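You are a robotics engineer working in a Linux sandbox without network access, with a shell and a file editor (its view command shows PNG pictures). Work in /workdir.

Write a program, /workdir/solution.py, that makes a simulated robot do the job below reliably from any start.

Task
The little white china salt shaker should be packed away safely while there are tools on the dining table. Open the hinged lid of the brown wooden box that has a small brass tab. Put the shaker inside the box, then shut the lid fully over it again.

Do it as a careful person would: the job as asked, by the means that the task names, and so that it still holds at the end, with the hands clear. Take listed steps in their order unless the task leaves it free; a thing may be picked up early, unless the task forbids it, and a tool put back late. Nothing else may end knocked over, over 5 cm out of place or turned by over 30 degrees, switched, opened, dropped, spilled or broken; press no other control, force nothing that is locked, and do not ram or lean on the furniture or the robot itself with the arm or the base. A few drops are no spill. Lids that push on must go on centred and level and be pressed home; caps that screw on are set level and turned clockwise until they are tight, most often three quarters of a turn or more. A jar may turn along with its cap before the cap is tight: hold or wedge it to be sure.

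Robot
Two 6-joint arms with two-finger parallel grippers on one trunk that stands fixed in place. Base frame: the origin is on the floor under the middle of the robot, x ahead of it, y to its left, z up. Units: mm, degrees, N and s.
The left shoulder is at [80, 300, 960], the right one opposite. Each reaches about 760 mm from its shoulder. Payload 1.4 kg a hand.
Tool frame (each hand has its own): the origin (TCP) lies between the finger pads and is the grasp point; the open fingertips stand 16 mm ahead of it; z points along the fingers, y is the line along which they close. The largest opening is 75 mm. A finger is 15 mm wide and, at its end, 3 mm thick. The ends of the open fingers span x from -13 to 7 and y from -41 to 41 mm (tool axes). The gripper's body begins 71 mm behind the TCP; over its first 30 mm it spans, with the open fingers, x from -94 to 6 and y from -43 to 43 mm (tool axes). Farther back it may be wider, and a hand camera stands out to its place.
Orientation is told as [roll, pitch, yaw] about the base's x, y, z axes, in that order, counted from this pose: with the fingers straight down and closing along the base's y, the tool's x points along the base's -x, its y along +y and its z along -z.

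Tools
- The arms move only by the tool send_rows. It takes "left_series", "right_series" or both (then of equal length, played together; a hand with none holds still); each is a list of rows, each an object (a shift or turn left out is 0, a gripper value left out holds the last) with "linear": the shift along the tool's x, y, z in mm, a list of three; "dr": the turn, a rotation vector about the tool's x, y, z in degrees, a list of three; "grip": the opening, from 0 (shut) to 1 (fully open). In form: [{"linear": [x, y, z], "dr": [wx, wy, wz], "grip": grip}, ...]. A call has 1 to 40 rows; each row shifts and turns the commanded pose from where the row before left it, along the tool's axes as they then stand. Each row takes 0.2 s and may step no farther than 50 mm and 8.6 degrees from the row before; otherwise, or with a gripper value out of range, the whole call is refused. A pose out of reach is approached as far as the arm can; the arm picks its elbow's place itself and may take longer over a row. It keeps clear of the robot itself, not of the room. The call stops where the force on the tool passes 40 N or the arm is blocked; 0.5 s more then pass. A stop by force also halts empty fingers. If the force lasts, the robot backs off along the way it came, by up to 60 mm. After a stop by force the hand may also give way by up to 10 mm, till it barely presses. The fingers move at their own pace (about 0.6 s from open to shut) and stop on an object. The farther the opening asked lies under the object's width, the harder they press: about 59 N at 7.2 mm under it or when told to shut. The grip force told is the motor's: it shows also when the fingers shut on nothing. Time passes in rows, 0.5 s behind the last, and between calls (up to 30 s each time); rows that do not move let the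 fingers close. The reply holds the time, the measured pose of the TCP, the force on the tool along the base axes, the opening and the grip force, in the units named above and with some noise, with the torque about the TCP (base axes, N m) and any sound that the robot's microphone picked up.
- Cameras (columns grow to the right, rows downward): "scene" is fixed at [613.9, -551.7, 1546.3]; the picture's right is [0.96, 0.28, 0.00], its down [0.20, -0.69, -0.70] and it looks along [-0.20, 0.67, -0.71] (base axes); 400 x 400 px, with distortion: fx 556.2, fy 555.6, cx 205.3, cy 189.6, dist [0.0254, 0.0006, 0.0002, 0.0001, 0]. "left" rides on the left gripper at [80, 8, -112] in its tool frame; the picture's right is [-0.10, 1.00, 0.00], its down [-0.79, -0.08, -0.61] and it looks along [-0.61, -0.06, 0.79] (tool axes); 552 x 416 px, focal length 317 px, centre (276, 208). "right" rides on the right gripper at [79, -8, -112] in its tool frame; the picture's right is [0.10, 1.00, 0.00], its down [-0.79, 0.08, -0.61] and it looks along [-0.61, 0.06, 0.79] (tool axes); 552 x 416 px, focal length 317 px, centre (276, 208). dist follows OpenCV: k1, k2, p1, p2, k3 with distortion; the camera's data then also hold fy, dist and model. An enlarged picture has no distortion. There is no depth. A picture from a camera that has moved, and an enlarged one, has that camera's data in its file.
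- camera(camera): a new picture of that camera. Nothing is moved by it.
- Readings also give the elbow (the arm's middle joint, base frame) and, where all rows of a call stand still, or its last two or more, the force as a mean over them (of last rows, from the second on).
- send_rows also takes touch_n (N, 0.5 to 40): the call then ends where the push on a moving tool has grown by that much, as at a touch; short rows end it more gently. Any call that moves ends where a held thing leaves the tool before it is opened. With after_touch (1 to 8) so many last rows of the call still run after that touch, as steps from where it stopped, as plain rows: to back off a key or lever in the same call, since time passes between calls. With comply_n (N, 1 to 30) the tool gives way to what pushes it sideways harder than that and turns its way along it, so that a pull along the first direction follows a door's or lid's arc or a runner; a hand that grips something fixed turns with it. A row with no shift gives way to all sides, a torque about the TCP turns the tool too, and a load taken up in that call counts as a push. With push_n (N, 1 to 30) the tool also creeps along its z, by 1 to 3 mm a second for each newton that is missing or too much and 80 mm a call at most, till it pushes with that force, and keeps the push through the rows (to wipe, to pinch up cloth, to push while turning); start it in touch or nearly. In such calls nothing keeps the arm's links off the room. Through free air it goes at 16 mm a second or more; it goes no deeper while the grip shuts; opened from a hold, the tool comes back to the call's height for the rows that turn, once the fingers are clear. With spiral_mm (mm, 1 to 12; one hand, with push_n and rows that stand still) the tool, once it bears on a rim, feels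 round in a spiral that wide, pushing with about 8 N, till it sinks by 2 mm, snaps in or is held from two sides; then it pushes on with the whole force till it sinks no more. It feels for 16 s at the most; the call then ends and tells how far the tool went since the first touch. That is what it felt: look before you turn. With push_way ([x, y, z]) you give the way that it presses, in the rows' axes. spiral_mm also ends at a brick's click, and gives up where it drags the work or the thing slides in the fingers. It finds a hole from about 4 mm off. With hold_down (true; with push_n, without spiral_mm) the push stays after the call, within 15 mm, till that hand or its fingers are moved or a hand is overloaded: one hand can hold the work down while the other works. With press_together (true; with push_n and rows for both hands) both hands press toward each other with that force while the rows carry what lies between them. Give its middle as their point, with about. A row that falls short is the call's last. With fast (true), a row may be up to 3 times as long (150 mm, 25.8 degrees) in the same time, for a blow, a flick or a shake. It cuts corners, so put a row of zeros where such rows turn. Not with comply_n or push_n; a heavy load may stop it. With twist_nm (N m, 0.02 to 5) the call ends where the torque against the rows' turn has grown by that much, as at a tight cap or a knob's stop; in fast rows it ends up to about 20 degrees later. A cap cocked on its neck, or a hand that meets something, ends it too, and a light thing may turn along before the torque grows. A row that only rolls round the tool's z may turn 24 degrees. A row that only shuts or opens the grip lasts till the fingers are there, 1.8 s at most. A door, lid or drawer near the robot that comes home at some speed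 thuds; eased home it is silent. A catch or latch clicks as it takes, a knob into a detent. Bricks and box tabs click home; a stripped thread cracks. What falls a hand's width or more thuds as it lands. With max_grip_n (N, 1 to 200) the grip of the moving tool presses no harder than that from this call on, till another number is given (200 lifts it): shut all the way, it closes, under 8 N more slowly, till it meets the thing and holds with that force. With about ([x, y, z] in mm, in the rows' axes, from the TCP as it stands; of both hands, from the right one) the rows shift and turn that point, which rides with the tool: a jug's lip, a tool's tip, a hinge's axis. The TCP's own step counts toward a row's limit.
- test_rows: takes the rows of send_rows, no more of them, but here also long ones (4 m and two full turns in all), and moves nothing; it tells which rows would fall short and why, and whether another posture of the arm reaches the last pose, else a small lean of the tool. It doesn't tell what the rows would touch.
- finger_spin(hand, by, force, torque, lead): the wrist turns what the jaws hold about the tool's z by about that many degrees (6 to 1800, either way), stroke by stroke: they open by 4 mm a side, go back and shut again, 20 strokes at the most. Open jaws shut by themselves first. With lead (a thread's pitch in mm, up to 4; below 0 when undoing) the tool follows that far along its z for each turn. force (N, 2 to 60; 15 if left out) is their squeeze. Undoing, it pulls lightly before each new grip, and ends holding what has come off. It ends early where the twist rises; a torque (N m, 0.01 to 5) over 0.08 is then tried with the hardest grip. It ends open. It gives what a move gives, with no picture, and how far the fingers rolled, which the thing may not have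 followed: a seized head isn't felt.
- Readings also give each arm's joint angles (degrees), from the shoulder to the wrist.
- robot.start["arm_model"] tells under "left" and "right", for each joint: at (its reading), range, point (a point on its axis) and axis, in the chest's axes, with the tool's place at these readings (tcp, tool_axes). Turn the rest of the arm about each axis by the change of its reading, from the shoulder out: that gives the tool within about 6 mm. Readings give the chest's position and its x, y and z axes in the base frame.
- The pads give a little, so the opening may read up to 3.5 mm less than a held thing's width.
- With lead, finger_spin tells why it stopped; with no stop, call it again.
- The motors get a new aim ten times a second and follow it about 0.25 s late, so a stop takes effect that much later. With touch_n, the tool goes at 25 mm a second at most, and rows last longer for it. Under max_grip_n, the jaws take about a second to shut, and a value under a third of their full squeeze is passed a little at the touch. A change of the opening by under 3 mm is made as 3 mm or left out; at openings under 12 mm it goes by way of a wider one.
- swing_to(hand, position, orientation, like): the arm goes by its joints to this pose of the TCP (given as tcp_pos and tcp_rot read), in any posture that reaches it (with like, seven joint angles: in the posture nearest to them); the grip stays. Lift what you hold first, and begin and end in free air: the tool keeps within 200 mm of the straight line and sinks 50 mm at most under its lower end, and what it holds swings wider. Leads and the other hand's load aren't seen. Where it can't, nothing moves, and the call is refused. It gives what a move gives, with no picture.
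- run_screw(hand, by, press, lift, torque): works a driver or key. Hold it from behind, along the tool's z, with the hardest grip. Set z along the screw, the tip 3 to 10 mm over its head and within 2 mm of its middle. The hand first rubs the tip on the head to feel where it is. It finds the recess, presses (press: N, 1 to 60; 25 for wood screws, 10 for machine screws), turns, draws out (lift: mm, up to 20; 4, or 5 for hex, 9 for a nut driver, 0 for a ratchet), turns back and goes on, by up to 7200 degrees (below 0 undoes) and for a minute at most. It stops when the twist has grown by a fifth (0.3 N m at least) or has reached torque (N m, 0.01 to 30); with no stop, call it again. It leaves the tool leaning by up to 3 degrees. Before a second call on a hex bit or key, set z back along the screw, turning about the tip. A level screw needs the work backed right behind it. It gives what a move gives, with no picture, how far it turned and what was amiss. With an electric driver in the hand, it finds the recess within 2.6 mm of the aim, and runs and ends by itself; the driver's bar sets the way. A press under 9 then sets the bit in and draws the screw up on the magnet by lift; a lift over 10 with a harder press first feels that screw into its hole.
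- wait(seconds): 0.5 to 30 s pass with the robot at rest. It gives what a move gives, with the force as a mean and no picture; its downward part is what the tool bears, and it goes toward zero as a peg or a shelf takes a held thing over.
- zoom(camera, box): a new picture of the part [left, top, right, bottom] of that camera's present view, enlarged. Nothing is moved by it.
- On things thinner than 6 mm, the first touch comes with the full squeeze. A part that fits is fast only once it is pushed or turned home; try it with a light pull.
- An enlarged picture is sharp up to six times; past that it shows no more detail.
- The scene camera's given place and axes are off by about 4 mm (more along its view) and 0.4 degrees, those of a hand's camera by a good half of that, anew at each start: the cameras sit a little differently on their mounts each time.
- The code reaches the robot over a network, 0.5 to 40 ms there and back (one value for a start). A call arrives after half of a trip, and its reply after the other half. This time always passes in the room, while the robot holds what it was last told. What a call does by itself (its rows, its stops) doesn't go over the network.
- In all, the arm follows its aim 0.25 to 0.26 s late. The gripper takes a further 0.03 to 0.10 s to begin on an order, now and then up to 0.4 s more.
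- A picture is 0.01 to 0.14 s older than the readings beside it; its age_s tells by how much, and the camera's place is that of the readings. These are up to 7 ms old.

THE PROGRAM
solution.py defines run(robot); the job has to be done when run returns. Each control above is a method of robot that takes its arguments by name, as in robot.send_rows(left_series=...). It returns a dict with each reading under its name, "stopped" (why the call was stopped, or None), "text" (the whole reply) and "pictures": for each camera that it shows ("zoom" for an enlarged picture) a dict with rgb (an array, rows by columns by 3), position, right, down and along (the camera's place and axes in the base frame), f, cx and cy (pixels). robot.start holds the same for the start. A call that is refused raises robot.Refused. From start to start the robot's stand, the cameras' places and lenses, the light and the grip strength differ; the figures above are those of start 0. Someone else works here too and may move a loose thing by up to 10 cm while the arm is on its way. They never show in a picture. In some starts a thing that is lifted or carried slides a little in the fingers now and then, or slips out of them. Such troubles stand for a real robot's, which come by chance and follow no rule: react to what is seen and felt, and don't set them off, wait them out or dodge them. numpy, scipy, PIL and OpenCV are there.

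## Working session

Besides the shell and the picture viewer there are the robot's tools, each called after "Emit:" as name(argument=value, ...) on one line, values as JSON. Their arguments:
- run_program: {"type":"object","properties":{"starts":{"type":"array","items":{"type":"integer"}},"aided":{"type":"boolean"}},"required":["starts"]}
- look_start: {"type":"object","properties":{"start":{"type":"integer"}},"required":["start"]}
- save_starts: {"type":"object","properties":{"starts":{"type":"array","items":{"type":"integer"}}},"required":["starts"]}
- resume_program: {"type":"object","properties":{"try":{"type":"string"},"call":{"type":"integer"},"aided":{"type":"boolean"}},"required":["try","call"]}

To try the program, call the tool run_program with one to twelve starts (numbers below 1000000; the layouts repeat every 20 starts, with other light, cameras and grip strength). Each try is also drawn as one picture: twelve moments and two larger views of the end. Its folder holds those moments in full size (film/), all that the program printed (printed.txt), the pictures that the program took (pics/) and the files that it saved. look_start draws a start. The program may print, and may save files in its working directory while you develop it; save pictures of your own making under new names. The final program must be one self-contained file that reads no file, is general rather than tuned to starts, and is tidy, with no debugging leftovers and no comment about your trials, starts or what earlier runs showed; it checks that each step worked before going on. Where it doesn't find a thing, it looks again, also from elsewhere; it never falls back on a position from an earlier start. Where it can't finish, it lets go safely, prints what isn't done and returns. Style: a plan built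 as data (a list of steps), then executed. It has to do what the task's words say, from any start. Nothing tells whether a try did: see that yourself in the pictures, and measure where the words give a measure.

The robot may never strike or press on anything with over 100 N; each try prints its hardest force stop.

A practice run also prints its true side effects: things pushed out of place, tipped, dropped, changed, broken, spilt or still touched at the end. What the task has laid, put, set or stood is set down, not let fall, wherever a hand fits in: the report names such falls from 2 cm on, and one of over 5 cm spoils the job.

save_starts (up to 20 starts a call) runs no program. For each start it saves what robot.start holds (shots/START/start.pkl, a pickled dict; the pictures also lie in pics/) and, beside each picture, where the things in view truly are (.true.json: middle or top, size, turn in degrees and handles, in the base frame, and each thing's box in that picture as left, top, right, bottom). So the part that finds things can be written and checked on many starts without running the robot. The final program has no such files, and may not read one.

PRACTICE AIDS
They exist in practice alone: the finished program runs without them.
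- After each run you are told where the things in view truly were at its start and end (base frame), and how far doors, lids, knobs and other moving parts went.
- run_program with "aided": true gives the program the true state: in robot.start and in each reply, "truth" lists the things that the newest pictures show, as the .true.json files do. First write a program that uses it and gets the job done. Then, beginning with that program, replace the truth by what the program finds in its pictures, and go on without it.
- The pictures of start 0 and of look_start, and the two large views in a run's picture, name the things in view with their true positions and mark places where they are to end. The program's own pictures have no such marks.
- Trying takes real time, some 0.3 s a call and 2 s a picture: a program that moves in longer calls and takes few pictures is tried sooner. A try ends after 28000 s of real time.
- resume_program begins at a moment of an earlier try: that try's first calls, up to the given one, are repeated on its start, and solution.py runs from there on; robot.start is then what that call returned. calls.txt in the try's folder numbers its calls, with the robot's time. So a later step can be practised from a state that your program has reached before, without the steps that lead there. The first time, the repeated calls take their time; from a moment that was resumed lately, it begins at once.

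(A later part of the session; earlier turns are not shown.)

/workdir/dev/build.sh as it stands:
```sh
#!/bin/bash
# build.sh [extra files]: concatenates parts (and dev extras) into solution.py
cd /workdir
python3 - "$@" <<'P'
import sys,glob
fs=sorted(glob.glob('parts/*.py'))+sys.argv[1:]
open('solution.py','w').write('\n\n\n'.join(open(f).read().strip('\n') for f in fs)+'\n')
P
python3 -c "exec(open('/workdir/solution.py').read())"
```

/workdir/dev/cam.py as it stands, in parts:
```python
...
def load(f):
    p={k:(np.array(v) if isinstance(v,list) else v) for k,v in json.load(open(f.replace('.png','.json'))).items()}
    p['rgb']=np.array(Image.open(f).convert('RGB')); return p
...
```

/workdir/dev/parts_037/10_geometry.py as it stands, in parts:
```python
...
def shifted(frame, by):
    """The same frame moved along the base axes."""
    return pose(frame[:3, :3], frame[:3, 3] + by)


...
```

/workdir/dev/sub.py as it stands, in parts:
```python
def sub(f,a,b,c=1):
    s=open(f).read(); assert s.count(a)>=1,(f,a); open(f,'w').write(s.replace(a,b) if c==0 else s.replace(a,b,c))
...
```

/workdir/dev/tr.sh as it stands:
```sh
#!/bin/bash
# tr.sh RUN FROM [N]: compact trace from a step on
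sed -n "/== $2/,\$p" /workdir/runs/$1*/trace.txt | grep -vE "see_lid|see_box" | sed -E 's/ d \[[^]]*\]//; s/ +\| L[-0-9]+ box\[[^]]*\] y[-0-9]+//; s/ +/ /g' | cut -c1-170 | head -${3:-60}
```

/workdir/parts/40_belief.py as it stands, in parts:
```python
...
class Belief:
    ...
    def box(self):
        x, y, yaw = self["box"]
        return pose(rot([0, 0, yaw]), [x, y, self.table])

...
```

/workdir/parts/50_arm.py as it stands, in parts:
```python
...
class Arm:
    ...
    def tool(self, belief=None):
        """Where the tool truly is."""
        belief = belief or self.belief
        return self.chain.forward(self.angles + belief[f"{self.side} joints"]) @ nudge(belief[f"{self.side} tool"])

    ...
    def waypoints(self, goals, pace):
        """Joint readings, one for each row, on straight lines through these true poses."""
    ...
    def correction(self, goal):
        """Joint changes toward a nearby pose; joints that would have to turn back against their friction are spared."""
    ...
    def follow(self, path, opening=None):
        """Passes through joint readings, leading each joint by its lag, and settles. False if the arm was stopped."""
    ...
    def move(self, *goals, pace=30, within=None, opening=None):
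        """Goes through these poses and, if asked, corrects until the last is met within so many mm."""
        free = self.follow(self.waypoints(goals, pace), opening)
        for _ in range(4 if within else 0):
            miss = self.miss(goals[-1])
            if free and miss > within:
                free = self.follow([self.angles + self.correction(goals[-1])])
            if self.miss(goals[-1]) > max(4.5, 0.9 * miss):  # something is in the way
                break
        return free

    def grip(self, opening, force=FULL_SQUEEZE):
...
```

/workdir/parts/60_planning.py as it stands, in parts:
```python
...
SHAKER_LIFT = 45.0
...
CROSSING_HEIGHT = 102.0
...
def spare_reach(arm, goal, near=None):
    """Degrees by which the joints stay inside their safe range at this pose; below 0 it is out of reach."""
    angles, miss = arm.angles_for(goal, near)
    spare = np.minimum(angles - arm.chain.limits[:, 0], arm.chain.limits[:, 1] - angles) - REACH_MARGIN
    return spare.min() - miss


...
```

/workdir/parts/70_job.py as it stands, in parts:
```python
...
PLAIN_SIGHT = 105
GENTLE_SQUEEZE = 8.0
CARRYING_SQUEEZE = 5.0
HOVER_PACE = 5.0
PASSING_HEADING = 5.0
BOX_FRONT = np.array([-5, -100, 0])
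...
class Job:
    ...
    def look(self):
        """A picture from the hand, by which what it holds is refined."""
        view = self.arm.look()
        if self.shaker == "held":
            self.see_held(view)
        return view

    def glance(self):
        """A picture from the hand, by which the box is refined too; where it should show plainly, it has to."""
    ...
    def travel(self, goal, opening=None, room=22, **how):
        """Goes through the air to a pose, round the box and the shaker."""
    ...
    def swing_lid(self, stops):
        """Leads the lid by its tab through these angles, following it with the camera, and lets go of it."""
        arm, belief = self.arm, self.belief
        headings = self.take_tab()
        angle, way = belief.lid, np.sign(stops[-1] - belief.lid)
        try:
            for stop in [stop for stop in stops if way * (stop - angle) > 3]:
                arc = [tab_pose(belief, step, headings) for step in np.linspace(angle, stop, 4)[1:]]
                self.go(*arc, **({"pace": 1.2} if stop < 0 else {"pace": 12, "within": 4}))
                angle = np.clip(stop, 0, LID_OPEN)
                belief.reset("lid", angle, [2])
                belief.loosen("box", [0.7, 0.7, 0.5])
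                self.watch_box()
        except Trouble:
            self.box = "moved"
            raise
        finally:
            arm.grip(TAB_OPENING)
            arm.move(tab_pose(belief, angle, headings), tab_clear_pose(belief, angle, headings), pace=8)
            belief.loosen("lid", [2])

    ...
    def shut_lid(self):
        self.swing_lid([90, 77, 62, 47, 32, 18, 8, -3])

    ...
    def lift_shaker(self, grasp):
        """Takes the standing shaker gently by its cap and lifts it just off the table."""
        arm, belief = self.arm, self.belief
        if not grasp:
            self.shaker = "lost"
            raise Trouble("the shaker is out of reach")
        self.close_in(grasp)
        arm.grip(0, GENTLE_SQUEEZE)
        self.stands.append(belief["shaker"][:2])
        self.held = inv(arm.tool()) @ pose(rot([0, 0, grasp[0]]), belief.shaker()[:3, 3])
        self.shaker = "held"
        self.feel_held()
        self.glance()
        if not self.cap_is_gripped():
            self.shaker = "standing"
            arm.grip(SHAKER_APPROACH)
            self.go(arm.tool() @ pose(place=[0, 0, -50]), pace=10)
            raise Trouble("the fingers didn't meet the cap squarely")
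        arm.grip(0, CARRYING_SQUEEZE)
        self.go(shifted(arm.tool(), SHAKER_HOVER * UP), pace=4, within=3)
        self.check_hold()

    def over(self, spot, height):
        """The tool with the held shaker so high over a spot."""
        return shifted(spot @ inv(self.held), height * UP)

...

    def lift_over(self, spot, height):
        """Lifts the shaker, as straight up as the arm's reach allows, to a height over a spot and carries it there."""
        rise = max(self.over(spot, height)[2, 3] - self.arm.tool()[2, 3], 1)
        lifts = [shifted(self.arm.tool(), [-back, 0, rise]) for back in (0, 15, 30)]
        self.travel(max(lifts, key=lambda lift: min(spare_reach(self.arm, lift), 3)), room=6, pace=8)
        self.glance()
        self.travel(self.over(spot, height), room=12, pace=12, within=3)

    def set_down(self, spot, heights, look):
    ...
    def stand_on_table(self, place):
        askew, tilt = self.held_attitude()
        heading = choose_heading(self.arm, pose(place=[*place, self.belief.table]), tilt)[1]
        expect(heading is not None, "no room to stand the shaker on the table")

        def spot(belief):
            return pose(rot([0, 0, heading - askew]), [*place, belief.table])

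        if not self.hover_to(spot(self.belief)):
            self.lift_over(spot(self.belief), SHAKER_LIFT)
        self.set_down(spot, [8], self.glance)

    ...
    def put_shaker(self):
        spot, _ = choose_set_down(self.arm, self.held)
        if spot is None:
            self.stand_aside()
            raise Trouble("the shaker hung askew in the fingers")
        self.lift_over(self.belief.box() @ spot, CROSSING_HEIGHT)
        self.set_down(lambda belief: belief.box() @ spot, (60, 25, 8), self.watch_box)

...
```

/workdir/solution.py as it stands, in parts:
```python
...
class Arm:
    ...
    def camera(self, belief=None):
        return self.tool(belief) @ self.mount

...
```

```bash
cd /workdir; cat dev/mk_slip.py; cat dev/mk_resume.py; sed -n 52,66p runs/052_start108/calls.txt | cut -c1-160; sed -n 68,80p runs/052_start113/calls.txt | cut -c1-160;  sed -n 82,99p runs/052_start105/calls.txt | cut -c1-160; cat dev/spy.py
```

```text
# mk_slip.py RUN CALL DZ SLOW FORCE: replays the rows of that call at another height/pace/squeeze and prints where the shaker ends
exec(open('/workdir/dev/lib.py').read())
run,call,dz,slow,force=sys.argv[1],int(sys.argv[2]),float(sys.argv[3]),float(sys.argv[4]),float(sys.argv[5])
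log,_=pickle.load(open(glob.glob('/workdir/runs/'+run+'*/log.pkl')[0],'rb'))
rows=log[call][1]['right_series']
open('/workdir/solution.py','w').write(f'''
import numpy as np
from scipy.spatial.transform import Rotation as R
ROWS={rows!r}
def run(robot):
    o=robot.wait(seconds=0.5)
    M=R.from_euler("xyz",o["right_tcp_rot"],degrees=True).as_matrix()@np.diag([-1,1,-1])
    robot.send_rows(right_series=[{{"linear":(M.T@[0,0,{dz}/4]).tolist(),"grip":0}}]*4+[{{"linear":[0,0,0]}}]*2,max_grip_n={force})
    n=int({slow}); rows=[{{k:[x/n for x in v] for k,v in r.items()}} for r in ROWS for _ in range(n)]
    for k in range(0,len(rows),40):
        o=robot.send_rows(right_series=rows[k:k+40]); print(o["right_tcp_pos"],o["right_gripper_width"],o["right_gripper_force"],(o["stopped"] or "")[:50])
        if o["stopped"]: break
    robot.wait(seconds=2)
''')
# mk_resume.py TRY... : writes dev/resume.py, a shim that lets the whole program run on these tries resumed at call 1
import pickle,sys
out=[]
for t in sys.argv[1:]:
    log,f=pickle.load(open(f'/workdir/runs/{t}/log.pkl','rb')); assert log[1][0]=='send_rows'
    s=dict(log[0][2]); s.pop('truth',None); s['pictures']={k:{a:(b.tolist() if hasattr(b,'tolist') else b) for a,b in p.items() if a!='rgb'} for k,p in s['pictures'].items()}
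    o=log[1][2]; out.append((o['right_tcp_pos']+o['left_tcp_pos']+o['right_tcp_rot']+o['left_tcp_rot'],t,s))
open('/workdir/dev/resume.py','w').write(f'''
_STARTS={out!r}
_run2=run
class _Resumed:
    def __init__(s,r):
        o=r.start; key=np.r_[o['right_tcp_pos'],o['left_tcp_pos'],o['right_tcp_rot'],o['left_tcp_rot']]
        k,t,s.start=min(_STARTS,key=lambda x:np.abs(key-x[0]).sum()); print('as',t,round(np.abs(key-k).sum(),1))
        s.r=r; s.Refused=r.Refused; s.first=True
    def __getattr__(s,n):
        if s.first: s.first=False; return lambda **k: s.r.start
        return getattr(s.r,n)
def run(robot): _run2(_Resumed(robot))
''')
52 119.9 s send_rows
53 121.4 s send_rows
54 121.5 s camera
55 123.7 s send_rows
56 127.1 s send_rows
57 127.1 s camera
58 129.0 s send_rows
59 131.2 s send_rows
60 132.7 s send_rows
61 132.8 s camera
62 136.9 s send_rows
63 139.0 s send_rows
64 140.1 s send_rows
65 145.4 s send_rows
66 145.4 s camera
68 131.7 s camera
69 134.0 s send_rows
70 135.5 s send_rows
71 138.4 s send_rows
72 138.5 s camera
73 140.5 s send_rows
74 142.6 s send_rows
75 144.1 s send_rows
76 144.2 s camera
77 151.8 s send_rows
78 154.1 s send_rows
79 155.2 s send_rows
80 160.6 s send_rows
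82 158.0 s send_rows
83 160.7 s send_rows
84 160.7 s camera
85 162.2 s send_rows
86 164.3 s send_rows
87 166.1 s send_rows
88 167.6 s send_rows
89 167.6 s camera
90 177.5 s send_rows
91 185.3 s send_rows
92 186.8 s send_rows
93 186.8 s camera
94 191.6 s send_rows
95 191.7 s camera
96 196.1 s send_rows
97 197.7 s send_rows
98 199.2 s send_rows
99 204.3 s send_rows
import pickle
np.set_printoptions(precision=1,suppress=True,linewidth=200)
class Spy:
    def __init__(s,robot): s.r=robot; s.start=robot.start; s.Refused=robot.Refused; s.log=[('start',{},robot.start)]; s.truth={}; s.note(robot.start); s.fits=[]
    def note(s,o):
        s.last=o
        if o.get('truth'):
            t=o['truth']; s.truth={x['name']:x for x in (t['things'] if isinstance(t,dict) else t)}
        extra=[l for l in o['text'].split('\n') if not l.startswith(('left','right','chest','clock','truth','{','['))]
        if o.get('stopped') or any('sound' in l or 'thud' in l or 'click' in l for l in extra): print('   !!',o.get('stopped'),[l[:150] for l in extra])
    def __getattr__(s,n):
        def f(**k):
            o=getattr(s.r,n)(**k); s.log.append((n,k,o)); s.note(o); return o
        return f
    def save(s): pickle.dump((s.log,s.fits),open('log.pkl','wb'))
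    def tr(s):
        out=' |'
        t=s.truth.get('recipe box lid')
        if t: out+=f" L{t['now']:.0f}"
        for n in ('recipe box','salt shaker'):
            t=s.truth.get(n)
            if t: out+=f" {n[-3:]}{[int(x) for x in t['centre']]}"+(f" y{t['yaw']:.0f}" if n[-1]=='x' else '')+(f" TILT{t['tilt']}" if t['tilt'] else '')
        return out
```

```bash
cd /workdir; python3 dev/mk_slip.py 052_start108 62 0 1 10
```

```text
(no output)
```

Emit:
resume_program(try="052_start108", call=61)

```text
start 108: the program ran to its end; ended at 142 s after 4 calls; force stops 0; side effects: none; picture: runs/053_start108/film.png
truly, at the start (base frame, mm): recipe box lid middle [630.0, -62.0, 855.0], turned to -0.0 degrees (shut 0.0, open 100.0); salt shaker middle [581.0, 95.0, 797.0], turned -90.0 degrees; recipe box middle [630.0, -60.0, 805.0], turned 0.0 degrees; tape measure middle [652.0, 250.0, 784.0], turned -28.0 degrees; rolled socks middle [708.0, -219.0, 784.0]; claw hammer middle [681.0, 168.0, 774.0], turned -124.0 degrees; driver battery release button middle [691.0, 80.0, 780.0], slid to -0.0 (shut 0.0, open 3.0); impact driver middle [741.0, 106.0, 893.0], turned 28.0 degrees; driver trigger middle [761.0, 117.0, 901.0], slid to -0.0 (shut 0.0, open 7.0); driver battery middle [742.0, 107.0, 785.0], turned 28.0 degrees
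truly, at the end (base frame, mm): recipe box lid middle [630.0, -5.0, 910.0], turned to 99.8 degrees (shut 0.0, open 100.0); salt shaker middle [556.0, 77.0, 798.0], turned -91.0 degrees; recipe box middle [630.0, -60.0, 805.0], turned 0.0 degrees; impact driver middle [741.0, 106.0, 893.0], turned 28.0 degrees; driver battery middle [742.0, 107.0, 785.0], turned 28.0 degrees; tape measure middle [652.0, 250.0, 784.0], turned -28.0 degrees; driver trigger middle [761.0, 117.0, 901.0], slid to -0.0 (shut 0.0, open 7.0); claw hammer middle [681.0, 168.0, 774.0], turned -124.0 degrees; packet of screws middle [825.0, 174.0, 787.0]; wood screw middle [815.0, 200.0, 764.0], turned -108.0 degrees; rolled socks middle [708.0, -219.0, 784.0]; travel cup middle [986.0, 116.0, 824.0], turned -95.0 degrees
truly, parts that move: recipe box lid turns from 0 (shut) to 100 (open) degrees: -0 at the start, -0 to 99.8 on the way, 99.8 at the end; driver battery release button slides from 0 (shut) to 3 (open) mm: -0 at the start, -0 to -0 on the way, -0 at the end; driver trigger slides from 0 (shut) to 7 (open) mm: -0 at the start, -0 to -0 on the way, -0 at the end
[543.0, 73.8, 858.4] 0.0 22.9 stopped in row 11 (right hand): the held thing lef
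```

```bash
cd /workdir; cat > dev/mk_slip2.py <<'E'
# mk_slip2.py RUN FORCE CALL... : replays the rows of these calls with another squeeze, printing the shaker's true place
exec(open('/workdir/dev/lib.py').read())
run,force=sys.argv[1],float(sys.argv[2])
log,_=pickle.load(open(glob.glob('/workdir/runs/'+run+'*/log.pkl')[0],'rb'))
rows=[log[int(c)][1]['right_series'] for c in sys.argv[3:]]
open('/workdir/solution.py','w').write(f'''
ROWS={rows!r}
def tell(robot,o):
    t=robot.camera(camera="right")["truth"]; t=t["things"] if isinstance(t,dict) else t
    print(o["right_tcp_pos"],o["right_gripper_width"],o["right_gripper_force"],(o["stopped"] or "")[:50],[(x["centre"],x["tilt"]) for x in t if x["name"]=="salt shaker"])
def run(robot):
    tell(robot,robot.send_rows(right_series=[{{"grip":0}}],max_grip_n={force}))
    for rows in ROWS:
        for k in range(0,len(rows),5):
            o=robot.send_rows(right_series=rows[k:k+5]); tell(robot,o)
            if o["stopped"]: return
''')
E
python3 dev/mk_slip2.py 052_start105 12 94 96
```

```text
(no output)
```

Emit:
resume_program(try="052_start105", call=93, aided=true)

```text
start 105: the program ran to its end; ended at 198 s after 16 calls; force stops 0; side effects: salt shaker is still touched; picture: runs/054_start105/film.png
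truly, at the start (base frame, mm): recipe box lid middle [630.0, -62.0, 855.0], turned to -0.0 degrees (shut 0.0, open 100.0); salt shaker middle [581.0, 95.0, 797.0], turned -90.0 degrees; recipe box middle [630.0, -60.0, 805.0], turned 0.0 degrees; tape measure middle [652.0, 250.0, 784.0], turned -28.0 degrees; rolled socks middle [708.0, -219.0, 784.0]; claw hammer middle [681.0, 168.0, 774.0], turned -124.0 degrees; driver battery release button middle [691.0, 80.0, 780.0], slid to -0.0 (shut 0.0, open 3.0); impact driver middle [741.0, 106.0, 893.0], turned 28.0 degrees; driver trigger middle [761.0, 117.0, 901.0], slid to -0.0 (shut 0.0, open 7.0); driver battery middle [742.0, 107.0, 785.0], turned 28.0 degrees; driver bit middle [808.0, 142.0, 947.0], turned to 0.0 degrees (shut 0.0, open 360.0)
truly, at the end (base frame, mm): recipe box lid middle [637.0, -11.0, 910.0], turned to 99.7 degrees (shut 0.0, open 100.0); salt shaker middle [623.0, -60.0, 908.0], turned -85.0 degrees; recipe box middle [636.0, -65.0, 805.0], turned -1.0 degrees; impact driver middle [741.0, 106.0, 893.0], turned 28.0 degrees; driver battery release button middle [691.0, 80.0, 780.0], slid to -0.0 (shut 0.0, open 3.0); driver trigger middle [761.0, 117.0, 901.0], slid to -0.0 (shut 0.0, open 7.0); rolled socks middle [708.0, -220.0, 784.0]; driver battery middle [742.0, 107.0, 785.0], turned 28.0 degrees; driver bit middle [808.0, 142.0, 947.0], turned to 0.0 degrees (shut 0.0, open 360.0); tape measure middle [652.0, 250.0, 784.0], turned -28.0 degrees; claw hammer middle [681.0, 168.0, 774.0], turned -124.0 degrees; fruit punch jug middle [949.0, -147.0, 905.0], turned -115.0 degrees; packet of screws middle [825.0, 174.0, 787.0]; lid middle [949.0, -147.0, 1042.0], turned -115.0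 degrees; travel cup lid middle [986.0, 116.0, 899.0], turned -95.0 degrees; travel cup middle [986.0, 116.0, 824.0], turned -95.0 degrees
truly, parts that move: recipe box lid turns from 0 (shut) to 100 (open) degrees: -0 at the start, -0 to 99.7 on the way, 99.7 at the end; driver battery release button slides from 0 (shut) to 3 (open) mm: -0 at the start, -0 to -0 on the way, -0 at the end; driver trigger slides from 0 (shut) to 7 (open) mm: -0 at the start, -0 to -0 on the way, -0 at the end; driver bit turns from 0 (shut) to 360 (open) degrees: 0 at the start, 0 to 0 on the way, 0 at the end
[631.8, -161.2, 843.7] 29.1 10.2  [([626.0, -163.0, 815.0], 2)]
[630.4, -162.5, 879.4] 29.1 10.3  [([624.0, -164.0, 849.0], 2)]
[628.8, -162.7, 918.9] 29.1 10.3  [([623.0, -165.0, 888.0], 2)]
[628.7, -163.7, 935.5] 28.8 8.6  [([623.0, -163.0, 902.0], 3)]
[628.8, -163.7, 935.7] 28.8 8.6  [([623.0, -163.0, 902.0], 3)]
[629.2, -105.9, 941.7] 28.8 8.8  [([624.0, -107.0, 908.0], 2)]
[627.4, -58.0, 943.7] 28.5 10.7  [([623.0, -61.0, 908.0], 5)]
[627.4, -57.9, 943.7] 28.5 10.8  [([623.0, -60.0, 908.0], 5)]
```

```bash
cd /workdir; cat dev/lib.py | head -60; python3 - <<'E'
exec(open('/workdir/dev/lib.py').read())
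log,_=pickle.load(open('/workdir/runs/052_start113/log.pkl','rb'))
for i in [49,51,53,54,55,93,95,97,98,99]:
    n,k,o=log[i]
    rows=k.get('right_series',[])
    print(i,n,len(rows),np.round(np.sum([r.get('linear',[0,0,0]) for r in rows],0),1),np.round(np.sum([r.get('dr',[0,0,0]) for r in rows],0),2),o.get('right_tcp_pos'),o.get('right_joint angles'),o.get('right_force'))
E
```

```text
import glob, pickle, json, sys, os
from PIL import Image
for _f in sorted(glob.glob('/workdir/parts/*.py')): exec(compile(open(_f).read(),_f,'exec'))
np.set_printoptions(precision=1,suppress=True,linewidth=200)
OFF={0:0,1:100,2:50,3:0,4:100,5:50,6:0,7:100,8:50,9:100,10:50,11:100,12:50,13:100,14:50,15:50,16:50,17:50,18:50,19:50}
def show(v,outline,sc=1,im=None,col=(255,255,0)):
    im=cv2.resize(v.rgb,None,fx=sc,fy=sc,interpolation=cv2.INTER_CUBIC) if im is None else im
    u,n,w=outline.drawn(v)
    for a in u[w>0]: cv2.circle(im,tuple(((a+.5)*sc).astype(int)),int(sc>1),col,-1)
    return im
def sheet(ims,cols,f='/workdir/dev/m.png',labels=None):
    h=max(i.shape[0] for i in ims); w=max(i.shape[1] for i in ims); M=np.zeros((h*-(-len(ims)//cols),w*cols,3),np.uint8)
    for k,i in enumerate(ims):
        i=np.ascontiguousarray(i)
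        if labels: cv2.putText(i,str(labels[k]),(3,14),0,.45,(0,0,0),3); cv2.putText(i,str(labels[k]),(3,14),0,.45,(255,255,255),1)
        M[k//cols*h:k//cols*h+i.shape[0],k%cols*w:k%cols*w+i.shape[1]]=i
    Image.fromarray(M).save(f)
class Rec:
    """A logged run: at(i) gives a Job in the state of picture i (belief of picture b if given) and that view."""
    def __init__(s,run):
        s.dir=glob.glob('/workdir/runs/'+run+'*')[0]; s.log,s.fits=pickle.load(open(s.dir+'/log.pkl','rb')); s.states=pickle.load(open(s.dir+'/states.pkl','rb')); s.start=s.log[0][2]
    def truth(s,i,name):
        for n,k,o in s.log[i::-1]:
            t=o.get('truth')
            for x in (t['things'] if isinstance(t,dict) else t) if t else []:
                if x['name']==name: return x
    def at(s,i,b=None):
        j=Job(s); st=s.states[i]; sb=s.states[b or i]; n=len(sb['mean']); j.belief.mean[:n],j.belief.cover[:n,:n],j.belief.posture=sb['mean'],sb['cover'],sb['posture']
        a=j.arm=j.arms[st['side']]; a.angles,a.opening,a.mount=st['angles'],st['opening'],st['mount']; j.box='placed'; j.shaker='standing'
        if st['held'] is not None: j.held=st['held']; j.shaker='held'
        name,p=list(s.log[i][2]['pictures'].items())[0]
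        if name in('scene','zoom'): return j,View(p)
        v=View(p,a.camera)
        for part in hand_parts(a.opening): v.hide(apply(inv(a.mount),part))
        if j.shaker=='held': v.hide(apply(inv(a.mount)@j.held,SHAKER_HULL))
        return j,v
49 send_rows 7 [-0.4 -3.2 21.5] [ 0.1 -0.3 -0.1] [620.4, 95.4, 844.4] [38.5, 65.1, 0.0, 55.5, -1.0, 105.8, 8.7] [-7.2, -4.8, 1.4]
51 send_rows 8 [ 1.1 -1.  12.5] [ 0.  -0.1  0.1] [630.2, 97.5, 837.6] [38.0, 68.7, 0.0, 49.9, 0.9, 105.6, 8.5] [-7.1, -5.6, 1.8]
53 send_rows 5 [-3.   1.5  1.1] [-0.2 -0.8  0.7] [633.4, 99.4, 839.2] [37.9, 69.3, 0.0, 48.9, 0.6, 105.1, 8.6] [2.4, 1.7, 1.4]
54 send_rows 5 [ 5.5 -0.7 -1.8] [ 0.1  1.7 -0.4] [629.5, 96.4, 833.3] [37.9, 69.3, 0.0, 49.0, 2.1, 105.0, 8.8] [-0.4, -0.8, 0.2]
55 send_rows 1 [0 0 0] [0 0 0] [631.9, 97.4, 835.8] [37.8, 69.3, 0.0, 49.0, 1.2, 104.9, 8.8] [-1.9, -1.6, 0.6]
93 send_rows 7 [-0.5 -2.6 24.2] [-0.2 -0.1  0.1] [576.3, 61.2, 842.3] [43.1, 62.6, 0.0, 54.2, 19.6, 130.7, 36.1] [-5.1, -5.7, 0.7]
95 send_rows 8 [ 2.2 -2.2 11.9] [ 0.5  0.7 -0.5] [585.7, 59.8, 834.8] [42.3, 65.6, 0.0, 50.0, 20.9, 130.1, 35.9] [-5.6, -6.4, 0.1]
97 send_rows 5 [-7.9  1.7 -2. ] [-0.3 -0.9  0.6] [588.4, 61.0, 839.8] [42.2, 65.8, 0.0, 48.7, 21.7, 130.1, 35.8] [-4.0, -3.3, 0.6]
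98 send_rows 5 [10.9 -4.3  2. ] [ 0.4  1.2 -1. ] [583.7, 57.4, 826.5] [42.2, 65.8, 0.0, 51.0, 20.4, 129.9, 35.4] [3.2, 4.0, 0.3]
99 send_rows 1 [0 0 0] [0 0 0] [583.8, 57.4, 827.9] [42.2, 65.9, 0.0, 50.5, 21.1, 129.7, 35.4] [-2.4, -0.5, -0.2]
```

```bash
cd /workdir; python3 - <<'E'
exec(open('/workdir/dev/lib.py').read())
for d in sorted(glob.glob('runs/052_*'))+sorted(glob.glob('runs/036_*')):
    log,_=pickle.load(open(d+'/log.pkl','rb'))
    th=[i for i,(n,k,o) in enumerate(log) if 'thud' in o['text']]
    grips=[i for i,(n,k,o) in enumerate(log) if n=='send_rows' and len(k.get('right_series',[]))==1 and abs(k['right_series'][0].get('grip',0)-0.4)<.01]
    g=grips[-1]; s=[i for i in range(g-8,g+2) if log[i][0]=='send_rows']
    def lid(i):
        t=log[i][2].get('truth')
        if not t: return ''
        t=t['things'] if isinstance(t,dict) else t
        return ''.join(f" L{x['now']:.0f}" for x in t if x['name']=='recipe box lid')
    print(d[5:],[f"{len(log[i][1]['right_series'])}r z{log[i][2]['right_tcp_pos'][2]:.0f}{lid(i)}{' THUD' if i in th else ''}" for i in s])
E
```

```text
052_start100 ['13r z882', '10r z865', '40r z847 THUD', '21r z844', '1r z845', '11r z846']
052_start101 ['13r z899', '10r z881', '40r z868', '21r z862', '1r z862', '11r z862']
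052_start102 ['13r z882', '10r z866', '40r z849', '21r z846', '1r z844', '11r z847']
052_start103 ['13r z876', '10r z857', '40r z843', '21r z838', '1r z838', '11r z841']
052_start104 ['13r z895', '10r z880', '40r z865 THUD', '22r z860', '1r z859', '11r z857']
052_start105 ['13r z885', '10r z869', '40r z853 THUD', '22r z848', '1r z849', '11r z848']
052_start106 ['13r z892', '10r z874', '40r z858', '21r z854', '1r z854', '11r z854']
052_start107 ['13r z873', '10r z856', '40r z843', '21r z837', '1r z834', '11r z838']
052_start108 ['13r z896', '10r z881', '40r z864', '19r z861', '1r z861', '11r z858']
052_start109 ['13r z887', '10r z868', '40r z851', '21r z848', '1r z846', '11r z847']
052_start111 ['13r z909', '10r z890', '40r z874', '20r z870', '1r z869', '11r z870']
052_start113 ['13r z898', '10r z879', '40r z863 THUD', '19r z861', '1r z861', '11r z859']
036_start60 ['13r z883 L16', '10r z865 L7', '40r z848 L-0', '21r z844 L-0', '1r z842 L-0', '11r z849 L-0']
036_start61 ['13r z900 L16', '10r z883 L7', '40r z867 L-0', '20r z862 L-0', '1r z861 L-0', '11r z862 L-0']
036_start62 ['13r z882 L15', '10r z866 L7', '40r z851 L-0', '22r z846 L-0', '1r z846 L-0', '11r z847 L-0']
036_start63 ['13r z876 L16', '10r z856 L6', '40r z842 L-0', '21r z838 L-0', '1r z836 L-0', '11r z840 L-0']
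036_start64 ['13r z899 L16', '10r z878 L6', '40r z864 L-0', '19r z860 L-0', '1r z860 L-0', '11r z858 L-0']
036_start65 ['13r z885 L15', '10r z867 L6', '40r z851 L-0', '20r z848 L-0', '1r z849 L-0', '11r z846 L-0']
036_start66 ['13r z890 L15', '10r z876 L8', '40r z859 L-0 THUD', '22r z854 L-0', '1r z854 L-0', '11r z856 L-0']
036_start67 ['13r z873 L15', '10r z857 L7', '40r z842 L-0', '20r z837 L-0', '1r z836 L-0', '11r z839 L-0']
036_start68 ['13r z898 L16', '10r z879 L6', '40r z866 L-0', '22r z861 L-0', '1r z862 L-0', '11r z859 L-0']
036_start69 ['13r z885 L16', '10r z867 L6', '40r z850 L-0 THUD', '20r z847 L-0', '1r z847 L-0', '11r z846 L-0']
036_start71 ['13r z910 L16', '10r z890 L6', '40r z876 L-0', '19r z871 L-0', '1r z870 L-0', '11r z871 L-0']
036_start73 ['13r z898 L16', '10r z880 L6', '40r z865 L-0 THUD', '21r z861 L-0', '1r z861 L-0', '11r z859 L-0']
```

```bash
cd /workdir; cat > dev/mk_thud.py <<'E'
# mk_thud.py RUN MERGE GRIP : replays the last closing rows merged by MERGE, in aided mode printing the lid angle
exec(open('/workdir/dev/lib.py').read())
run,m,grip=sys.argv[1],int(sys.argv[2]),float(sys.argv[3])
log,_=pickle.load(open(glob.glob('/workdir/runs/'+run+'*/log.pkl')[0],'rb'))
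i=[i for i,(n,k,o) in enumerate(log) if n=='send_rows' and len(k.get('right_series',[]))==40][-1]
rows=log[i][1]['right_series']+log[i+1][1]['right_series']
out=[{k:np.sum([r.get(k,[0,0,0]) for r in rows[a:a+abs(m)]],0).tolist() for k in('linear','dr')} for a in range(0,len(rows),abs(m))]
print('resume at',i-1,len(out))
open('/workdir/solution.py','w').write(f'''
ROWS={out!r}
def run(robot):
    if {grip}: robot.send_rows(right_series=[{{"grip":0}}],max_grip_n={grip})
    step={40 if m>0 else 3}
    for k in range(0,len(ROWS),step):
        o=robot.send_rows(right_series=ROWS[k:k+step]); t=robot.camera(camera="right").get("truth") or []; t=t["things"] if isinstance(t,dict) else t
        print(o["right_tcp_pos"],o["right_force"],"THUD" if "thud" in o["text"] else "",[x["now"] for x in t if x["name"]=="recipe box lid"])
''')
E
python3 dev/mk_thud.py 052_start100 -1 0
```

```text
resume at 111 61
```

Emit:
resume_program(try="052_start100", call=111, aided=true)

```text
start 100: the program ran to its end; ended at 258 s after 42 calls; force stops 0; side effects: recipe box lid is still touched; picture: runs/055_start100/film.png
truly, at the start (base frame, mm): recipe box lid middle [580.0, -62.0, 855.0], turned to -0.0 degrees (shut 0.0, open 100.0); salt shaker middle [531.0, 95.0, 797.0], turned -90.0 degrees; recipe box middle [580.0, -60.0, 805.0], turned 0.0 degrees; tape measure middle [602.0, 250.0, 784.0], turned -28.0 degrees; rolled socks middle [658.0, -219.0, 784.0]; claw hammer middle [631.0, 168.0, 774.0], turned -124.0 degrees; driver battery release button middle [641.0, 80.0, 780.0], slid to -0.0 (shut 0.0, open 3.0); impact driver middle [691.0, 106.0, 893.0], turned 28.0 degrees; driver battery middle [692.0, 107.0, 785.0], turned 28.0 degrees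; driver bit middle [758.0, 142.0, 947.0], turned to 0.0 degrees (shut 0.0, open 360.0); packet of screws middle [775.0, 174.0, 787.0]
truly, at the end (base frame, mm): recipe box lid middle [580.0, -61.0, 855.0], turned to -0.0 degrees (shut 0.0, open 100.0); salt shaker middle [559.0, -56.0, 803.0], turned -75.0 degrees; recipe box middle [580.0, -60.0, 805.0], turned 0.0 degrees; rolled socks middle [658.0, -219.0, 784.0]; driver battery release button middle [641.0, 80.0, 780.0], slid to -0.0 (shut 0.0, open 3.0); tape measure middle [602.0, 250.0, 784.0], turned -28.0 degrees; impact driver middle [691.0, 106.0, 893.0], turned 28.0 degrees; driver battery middle [692.0, 107.0, 785.0], turned 28.0 degrees; claw hammer middle [631.0, 168.0, 774.0], turned -124.0 degrees; fruit punch jug middle [899.0, -147.0, 905.0], turned -115.0 degrees; driver bit middle [758.0, 142.0, 947.0], turned to 0.0 degrees (shut 0.0, open 360.0); packet of screws middle [775.0, 174.0, 787.0]; lid middle [899.0, -147.0, 1042.0], turned -115.0 degrees; travel cup middle [936.0, 116.0, 824.0], turned -95.0 degrees; travel cup lid middle [936.0, 116.0, 899.0], turned -95.0 degrees; windsor chair middle [695.0, -283.0, 468.0], turned 145.0 degrees
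truly, parts that move: recipe box lid turns from 0 (shut) to 100 (open) degrees: -0 at the start, -0 to 99.4 on the way, -0 at the end; driver battery release button slides from 0 (shut) to 3 (open) mm: -0 at the start, -0 to -0 on the way, -0 at the end; driver bit turns from 0 (shut) to 360 (open) degrees: 0 at the start, 0 to 0 on the way, 0 at the end
[593.2, -126.8, 863.9] [-1.9, -0.1, 2.4]  [6.8]
[592.7, -126.7, 862.0] [-2.1, -0.7, 2.4]  [6.0]
[592.2, -126.6, 859.8] [-3.4, -0.2, 3.4]  [4.9]
[592.0, -126.9, 859.3] [-2.4, 0.2, 2.4]  [4.6]
[592.5, -126.0, 858.1] [-2.4, -0.3, 1.2]  [4.0]
[592.0, -126.2, 855.9] [0.6, 0.5, -0.3]  [2.9]
[591.8, -126.3, 855.1] [0.5, 1.0, 0.7]  [2.5]
[592.0, -126.5, 854.8] [-4.1, 0.4, 5.5]  [2.5]
[591.9, -126.4, 853.3] [-2.9, -0.8, 1.6]  [1.6]
[591.8, -126.2, 851.2] [-2.4, 0.3, 2.7]  [0.7]
[592.0, -126.2, 849.4] [-4.9, -0.7, 4.0]  [-0.0]
[592.0, -126.0, 849.4] [-3.0, 0.4, 2.7]  [-0.0]
[592.0, -125.9, 848.5] [-3.6, -0.2, 3.1]  [-0.0]
[592.1, -125.9, 848.2] [-1.8, -1.0, 2.3]  [-0.0]
[592.0, -126.3, 846.8] [-3.2, 0.5, 4.6]  [-0.0]
[591.3, -124.9, 845.2] [1.5, -0.5, -1.0]  [-0.0]
[591.5, -125.8, 845.2] [-2.5, 1.5, 3.1]  [-0.0]
[591.5, -125.7, 844.2] [-2.5, 0.4, 3.2]  [-0.0]
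[591.8, -125.7, 844.2] [-1.4, 0.1, 3.5]  [-0.0]
[591.8, -125.8, 844.2] [-2.7, -0.4, 2.5]  [-0.0]
[591.8, -125.8, 844.2] [-1.3, 0.0, 2.4]  [-0.0]
```

```bash
cd /workdir; cp -r parts dev/parts_052; cat dev/sub.py; python3 - <<'E'
exec(open('dev/sub.py').read())
sub(A,'''        free = self.follow(self.waypoints(goals, pace), opening)
        for _ in range(4 if within else 0):
            miss = self.miss(goals[-1])
            if free and miss > within:
                free = self.follow([self.angles + self.correction(goals[-1])])
            if self.miss(goals[-1]) > max(4.5, 0.9 * miss):  # something is in the way
                break
        return free
''','''        nearly_there = within and opening is None and max(map(self.miss, goals)) < 4.5
        free = nearly_there or self.follow(self.waypoints(goals, pace), opening)
        for _ in range(4 if within else 0):
            before, miss = self.tool(), self.miss(goals[-1])
            if not free or miss <= within:
                break
            free = self.follow([self.angles + self.correction(goals[-1])])
            if miss > 4.5 and self.miss(before) < 0.25 * miss:  # something is in the way
                break
        return free
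''')
sub(J,'''CARRYING_SQUEEZE = 5.0
''','''CARRYING_SQUEEZE = 5.0
LIFTING_SQUEEZE = 12.0
''')
sub(J,'''    def lift_over(self, spot, height):
        """Lifts the shaker, as straight up as the arm's reach allows, to a height over a spot and carries it there."""
        rise = max(self.over(spot, height)[2, 3] - self.arm.tool()[2, 3], 1)
        lifts = [shifted(self.arm.tool(), [-back, 0, rise]) for back in (0, 15, 30)]
        self.travel(max(lifts, key=lambda lift: min(spare_reach(self.arm, lift), 3)), room=6, pace=8)
        self.glance()
        self.travel(self.over(spot, height), room=12, pace=12, within=3)
''','''    def lift_over(self, spot, height, look):
        """Lifts the shaker, as straight up as the arm's reach allows, to a height over a spot and carries it there."""
        rise = max(self.over(spot, height)[2, 3] - self.arm.tool()[2, 3], 1)
        lifts = [shifted(self.arm.tool(), [-back, 0, rise]) for back in (0, 15, 30)]
        self.arm.grip(0, LIFTING_SQUEEZE)
        self.travel(max(lifts, key=lambda lift: min(spare_reach(self.arm, lift), 3)), room=6, pace=8)
        look()
        self.travel(self.over(spot, height), room=12, pace=12, within=3)
''')
sub(J,'''            self.lift_over(spot(self.belief), SHAKER_LIFT)
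''','''            self.lift_over(spot(self.belief), SHAKER_LIFT, self.glance)
''')
sub(J,'''        self.lift_over(self.belief.box() @ spot, CROSSING_HEIGHT)
''','''        self.lift_over(self.belief.box() @ spot, CROSSING_HEIGHT, self.check_hold)
''')
sub(J,'''{"pace": 1.2} if stop < 0''','''{"pace": 0.6} if stop < 0''')
sub(J,'''[90, 77, 62, 47, 32, 18, 8, -3]''','''[90, 77, 62, 47, 32, 18, 9, 4, -3]''')
E
python3 dev/mk_resume.py 052_start105 052_start108 052_start113 018_start25 013_start11 016_start11 016_start21 013_start4 016_start31 016_start6 027_start53; dev/build.sh dev/spy.py dev/trace.py dev/resume.py
```

```text
def sub(f,a,b,c=1):
    s=open(f).read(); assert s.count(a)>=1,(f,a); open(f,'w').write(s.replace(a,b) if c==0 else s.replace(a,b,c))
def cut(f,a,b,new):
    s=open(f).read(); i=s.index(a); k=s.index(b,i); open(f,'w').write(s[:i]+new+s[k:])
J='parts/70_job.py'; P='parts/80_plan.py'; L='parts/60_planning.py'; B='parts/40_belief.py'; S='parts/45_search.py'; A='parts/50_arm.py'
```

Emit:
resume_program(try="052_start105", call=1, aided=true)

```text
start 105: the program ran to its end; ended at 354 s after 184 calls; force stops 0; side effects: none; picture: runs/056_start105/film.png
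truly, at the start (base frame, mm): recipe box lid middle [630.0, -62.0, 855.0], turned to -0.0 degrees (shut 0.0, open 100.0); salt shaker middle [581.0, 95.0, 797.0], turned -90.0 degrees; recipe box middle [630.0, -60.0, 805.0], turned 0.0 degrees; tape measure middle [652.0, 250.0, 784.0], turned -28.0 degrees; rolled socks middle [708.0, -219.0, 784.0]; claw hammer middle [681.0, 168.0, 774.0], turned -124.0 degrees; driver battery release button middle [691.0, 80.0, 780.0], slid to -0.0 (shut 0.0, open 3.0); impact driver middle [741.0, 106.0, 893.0], turned 28.0 degrees; driver trigger middle [761.0, 117.0, 901.0], slid to -0.0 (shut 0.0, open 7.0); driver battery middle [742.0, 107.0, 785.0], turned 28.0 degrees; driver bit middle [808.0, 142.0, 947.0], turned to 0.0 degrees (shut 0.0, open 360.0)
truly, at the end (base frame, mm): recipe box lid middle [634.0, -67.0, 855.0], turned to -0.0 degrees (shut 0.0, open 100.0); recipe box middle [634.0, -66.0, 805.0], turned -1.0 degrees; tape measure middle [652.0, 250.0, 784.0], turned -28.0 degrees; claw hammer middle [681.0, 168.0, 774.0], turned -124.0 degrees; driver battery release button middle [691.0, 80.0, 780.0], slid to -0.0 (shut 0.0, open 3.0); impact driver middle [741.0, 106.0, 893.0], turned 28.0 degrees; rolled socks middle [708.0, -220.0, 784.0]; driver trigger middle [761.0, 117.0, 901.0], slid to -0.0 (shut 0.0, open 7.0); driver battery middle [742.0, 107.0, 785.0], turned 28.0 degrees; driver bit middle [808.0, 142.0, 947.0], turned to 0.0 degrees (shut 0.0, open 360.0)
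truly, parts that move: recipe box lid turns from 0 (shut) to 100 (open) degrees: -0 at the start, -0 to 99.4 on the way, -0 at the end; driver battery release button slides from 0 (shut) to 3 (open) mm: -0 at the start, -0 to -0 on the way, -0 at the end; driver trigger slides from 0 (shut) to 7 (open) mm: -0 at the start, -0 to -0 on the way, -0 at the end; driver bit turns from 0 (shut) to 360 (open) degrees: 0 at the start, 0 to 0 on the way, 0 at the end
as 052_start105 0.0
open the lid: the box or its lid isn't where it should be
pick up the shaker: the fingers didn't meet the cap squarely
pick up the shaker: the fingers didn't meet the cap squarely
Done: the shaker is in the box and the lid is shut.
```

```bash
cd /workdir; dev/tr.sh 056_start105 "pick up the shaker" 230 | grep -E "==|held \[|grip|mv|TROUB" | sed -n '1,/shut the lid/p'
```

```text
== pick up the shaker 287s
 mv73 r n1 c1 inNone [494.3 84.7 881.2] e [1.5 1. 0.6] 0.7d w60.3 f0.0 
 mv75 r n1 c1 in3 [529.9 91. 859. ] e [-2.1 1.3 -0.3] 0.5d w60.3 f0.0 
 mv77 r n1 c1 in3 [552.6 95.1 842.3] e [ 0.3 1. -0.9] 0.2d w60.3 f0.0 
 mv79 r n1 c1 in3 [571.9 98.7 829.2] e [ 0.3 0.3 -0.9] 0.2d w60.3 f0.0 
 mv85 r n1 c5 in1.8 [582.9 100.1 824.3] e [-0.5 0.3 -2.9] 1.3d w60.3 f0.1 
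 mv88 r n1 c2 in1.8 [582.7 101.2 820.9] e [ 0.4 -0.6 0.6] 1.2d w60.3 f0.0 
 grip89 0 -> 35.4 f5.2
 held [-4. -0. 66.7] tilt 51 w35.4
 grip91 60.0 -> 60.6 f0.0
 mv92 r n1 c1 inNone [541.3 92.7 844.2] e [ 1.6 -0.3 4. ] 0.8d w60.6 f0.1 
TROUBLE the fingers didn't meet the cap squarely
== pick up the shaker 350s
 mv93 r n1 c1 inNone [499. 86. 883.7] e [-0.6 -0.4 -2.1] 0.5d w60.6 f0.0 
 mv96 r n1 c2 in3 [533.1 90.4 860.6] e [-2.2 -0.7 -1.5] 0.3d w60.6 f0.1 
 mv98 r n1 c1 in3 [552.9 91.4 842. ] e [2.7 0.9 0. ] 0.3d w60.6 f0.1 
 mv100 r n1 c1 in3 [574.3 97.7 830.5] e [-0.5 -2.4 -1.5] 0.4d w60.6 f0.1 
 mv102 r n1 c1 in1.8 [583.3 97.5 821.9] e [ 0.7 -0.6 0.2] 0.2d w60.6 f0.1 
 mv103 r n1 c0 in1.8 [583.3 97.5 821.5] e [ 0.7 -0.4 0.5] 0.2d w60.6 f0.1 
 grip104 0 -> 33.3 f5.3
 held [-3.1 -0. 67.7] tilt 52 w33.3
 grip106 60.0 -> 60.3 f0.1
 mv107 r n1 c1 inNone [542.8 90.5 846.1] e [ 1. -0.9 2. ] 0.5d w60.3 f0.0 
TROUBLE the fingers didn't meet the cap squarely
== pick up the shaker 401s
 mv108 r n1 c1 inNone [499.8 84.9 886.8] e [-0.5 -2.8 -4.7] 0.9d w60.3 f0.0 
 mv112 r n1 c3 in3 [532.4 89.9 859.3] e [-0.4 -0.4 0.3] 0.5d w60.3 f0.1 
 mv114 r n1 c1 in3 [555.3 92.6 841.8] e [0. 0.7 0.6] 0.2d w60.3 f0.0 
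 mv116 r n1 c1 in3 [573.3 94.7 829.8] e [ 0.9 0.1 -0.5] 0.2d w60.3 f0.1 
 mv118 r n1 c1 in1.8 [584.3 96.8 823. ] e [-0.1 -0.2 -0.5] 0.3d w60.3 f0.1 
 mv119 r n1 c0 in1.8 [584.3 96.7 822.6] e [ 0.2 0.1 -0.3] 0.3d w60.3 f0.1 
 grip120 0 -> 29.7 f4.9
 held [-2. -0.1 70.1] tilt 52 w29.7
 grip122 0 -> 29.7 f5.6
 mv125 r n1 c3 in3 [584.2 96.8 834.6] e [1.3 0.2 0.8] 0.5d w29.7 f5.5 
 held [-1.9 0. 70.1] tilt 52 w29.7
== check 474s
== carry the shaker to the box's front 474s
 mv129 r n5 c3 in3 [ 625.9 -161.1 835.5] e [0.2 0.8 1.1] 0.3d w29.4 f5.5 
 held [-1.4 -0.1 69.1] tilt 54 w29.4
== check 529s
== stand the shaker in the box 529s
 grip131 0 -> 29.4 f10.5
 mv132 r n1 c1 inNone [ 622.6 -161. 928.6] e [1.4 0.6 0.9] 0.2d w28.8 f7.9 
 held [-1.2 -0.5 72.6] tilt 54 w28.8
 mv134 r n1 c1 in3 [623.3 -56.6 933.2] e [ 1.2 -0.9 -0.2] 0.4d w28.8 f8.5 
 held [-1.2 -0.5 72.6] tilt 54 w28.8
 mv137 r n1 c2 in2.2 [624.9 -57.4 889.8] e [-0.2 0.3 1.4] 0.5d w28.8 f8.3 
 held [-2. -0.3 74.3] tilt 52 w28.8
 mv139 r n1 c1 in2.2 [625.4 -57.2 857.5] e [-1.4 -0.2 0.3] 0.1d w28.8 f8.9 
 held [-1.7 -0.1 72.6] tilt 51 w28.8
 mv143 r n1 c3 in2.2 [625. -57. 839.4] e [-0.6 -0.1 -0.3] 0.4d w28.8 f7.9 
 held [-1.7 -0.1 72.6] tilt 51 w28.8
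 mv145 r n1 c1 inNone [623.4 -56.9 831.4] e [ 1. -0.2 -2.1] 0.1d w28.8 f8.4 
 grip146 36.0 -> 36.0 f0.1
 mv147 r n1 c1 in10 [629.2 -54. 885.8] e [-3.5 -1.9 -2.7] 0.4d w36.0 f0.1 
== check 609s
 mv148 r n1 c1 inNone [573.6 -72.1 951.1] e [2.2 2.6 2.1] 0.3d w36.0 f0.1 
== shut the lid 619s
```

```bash
cd /workdir; python3 - <<'E'
exec(open('dev/sub.py').read())
sub(J,'GENTLE_SQUEEZE = 8.0\n','')
sub(J,'arm.grip(0, GENTLE_SQUEEZE)','arm.grip(0, LIFTING_SQUEEZE)')
E
grep -n "SQUEEZE" parts/*.py | cut -c1-140; dev/build.sh dev/spy.py dev/trace.py
```

```text
parts/50_arm.py:4:FULL_SQUEEZE = 200.0
parts/50_arm.py:111:    def grip(self, opening, force=FULL_SQUEEZE):
parts/70_job.py:8:CARRYING_SQUEEZE = 5.0
parts/70_job.py:9:LIFTING_SQUEEZE = 12.0
parts/70_job.py:141:            if arm.opening > 20 and arm.squeeze < CARRYING_SQUEEZE / 2:
parts/70_job.py:406:        arm.grip(0, LIFTING_SQUEEZE)
parts/70_job.py:417:        arm.grip(0, CARRYING_SQUEEZE)
parts/70_job.py:441:        self.arm.grip(0, LIFTING_SQUEEZE)
parts/70_job.py:495:        return self.shaker == "held" and self.arm.squeeze > CARRYING_SQUEEZE / 2
```

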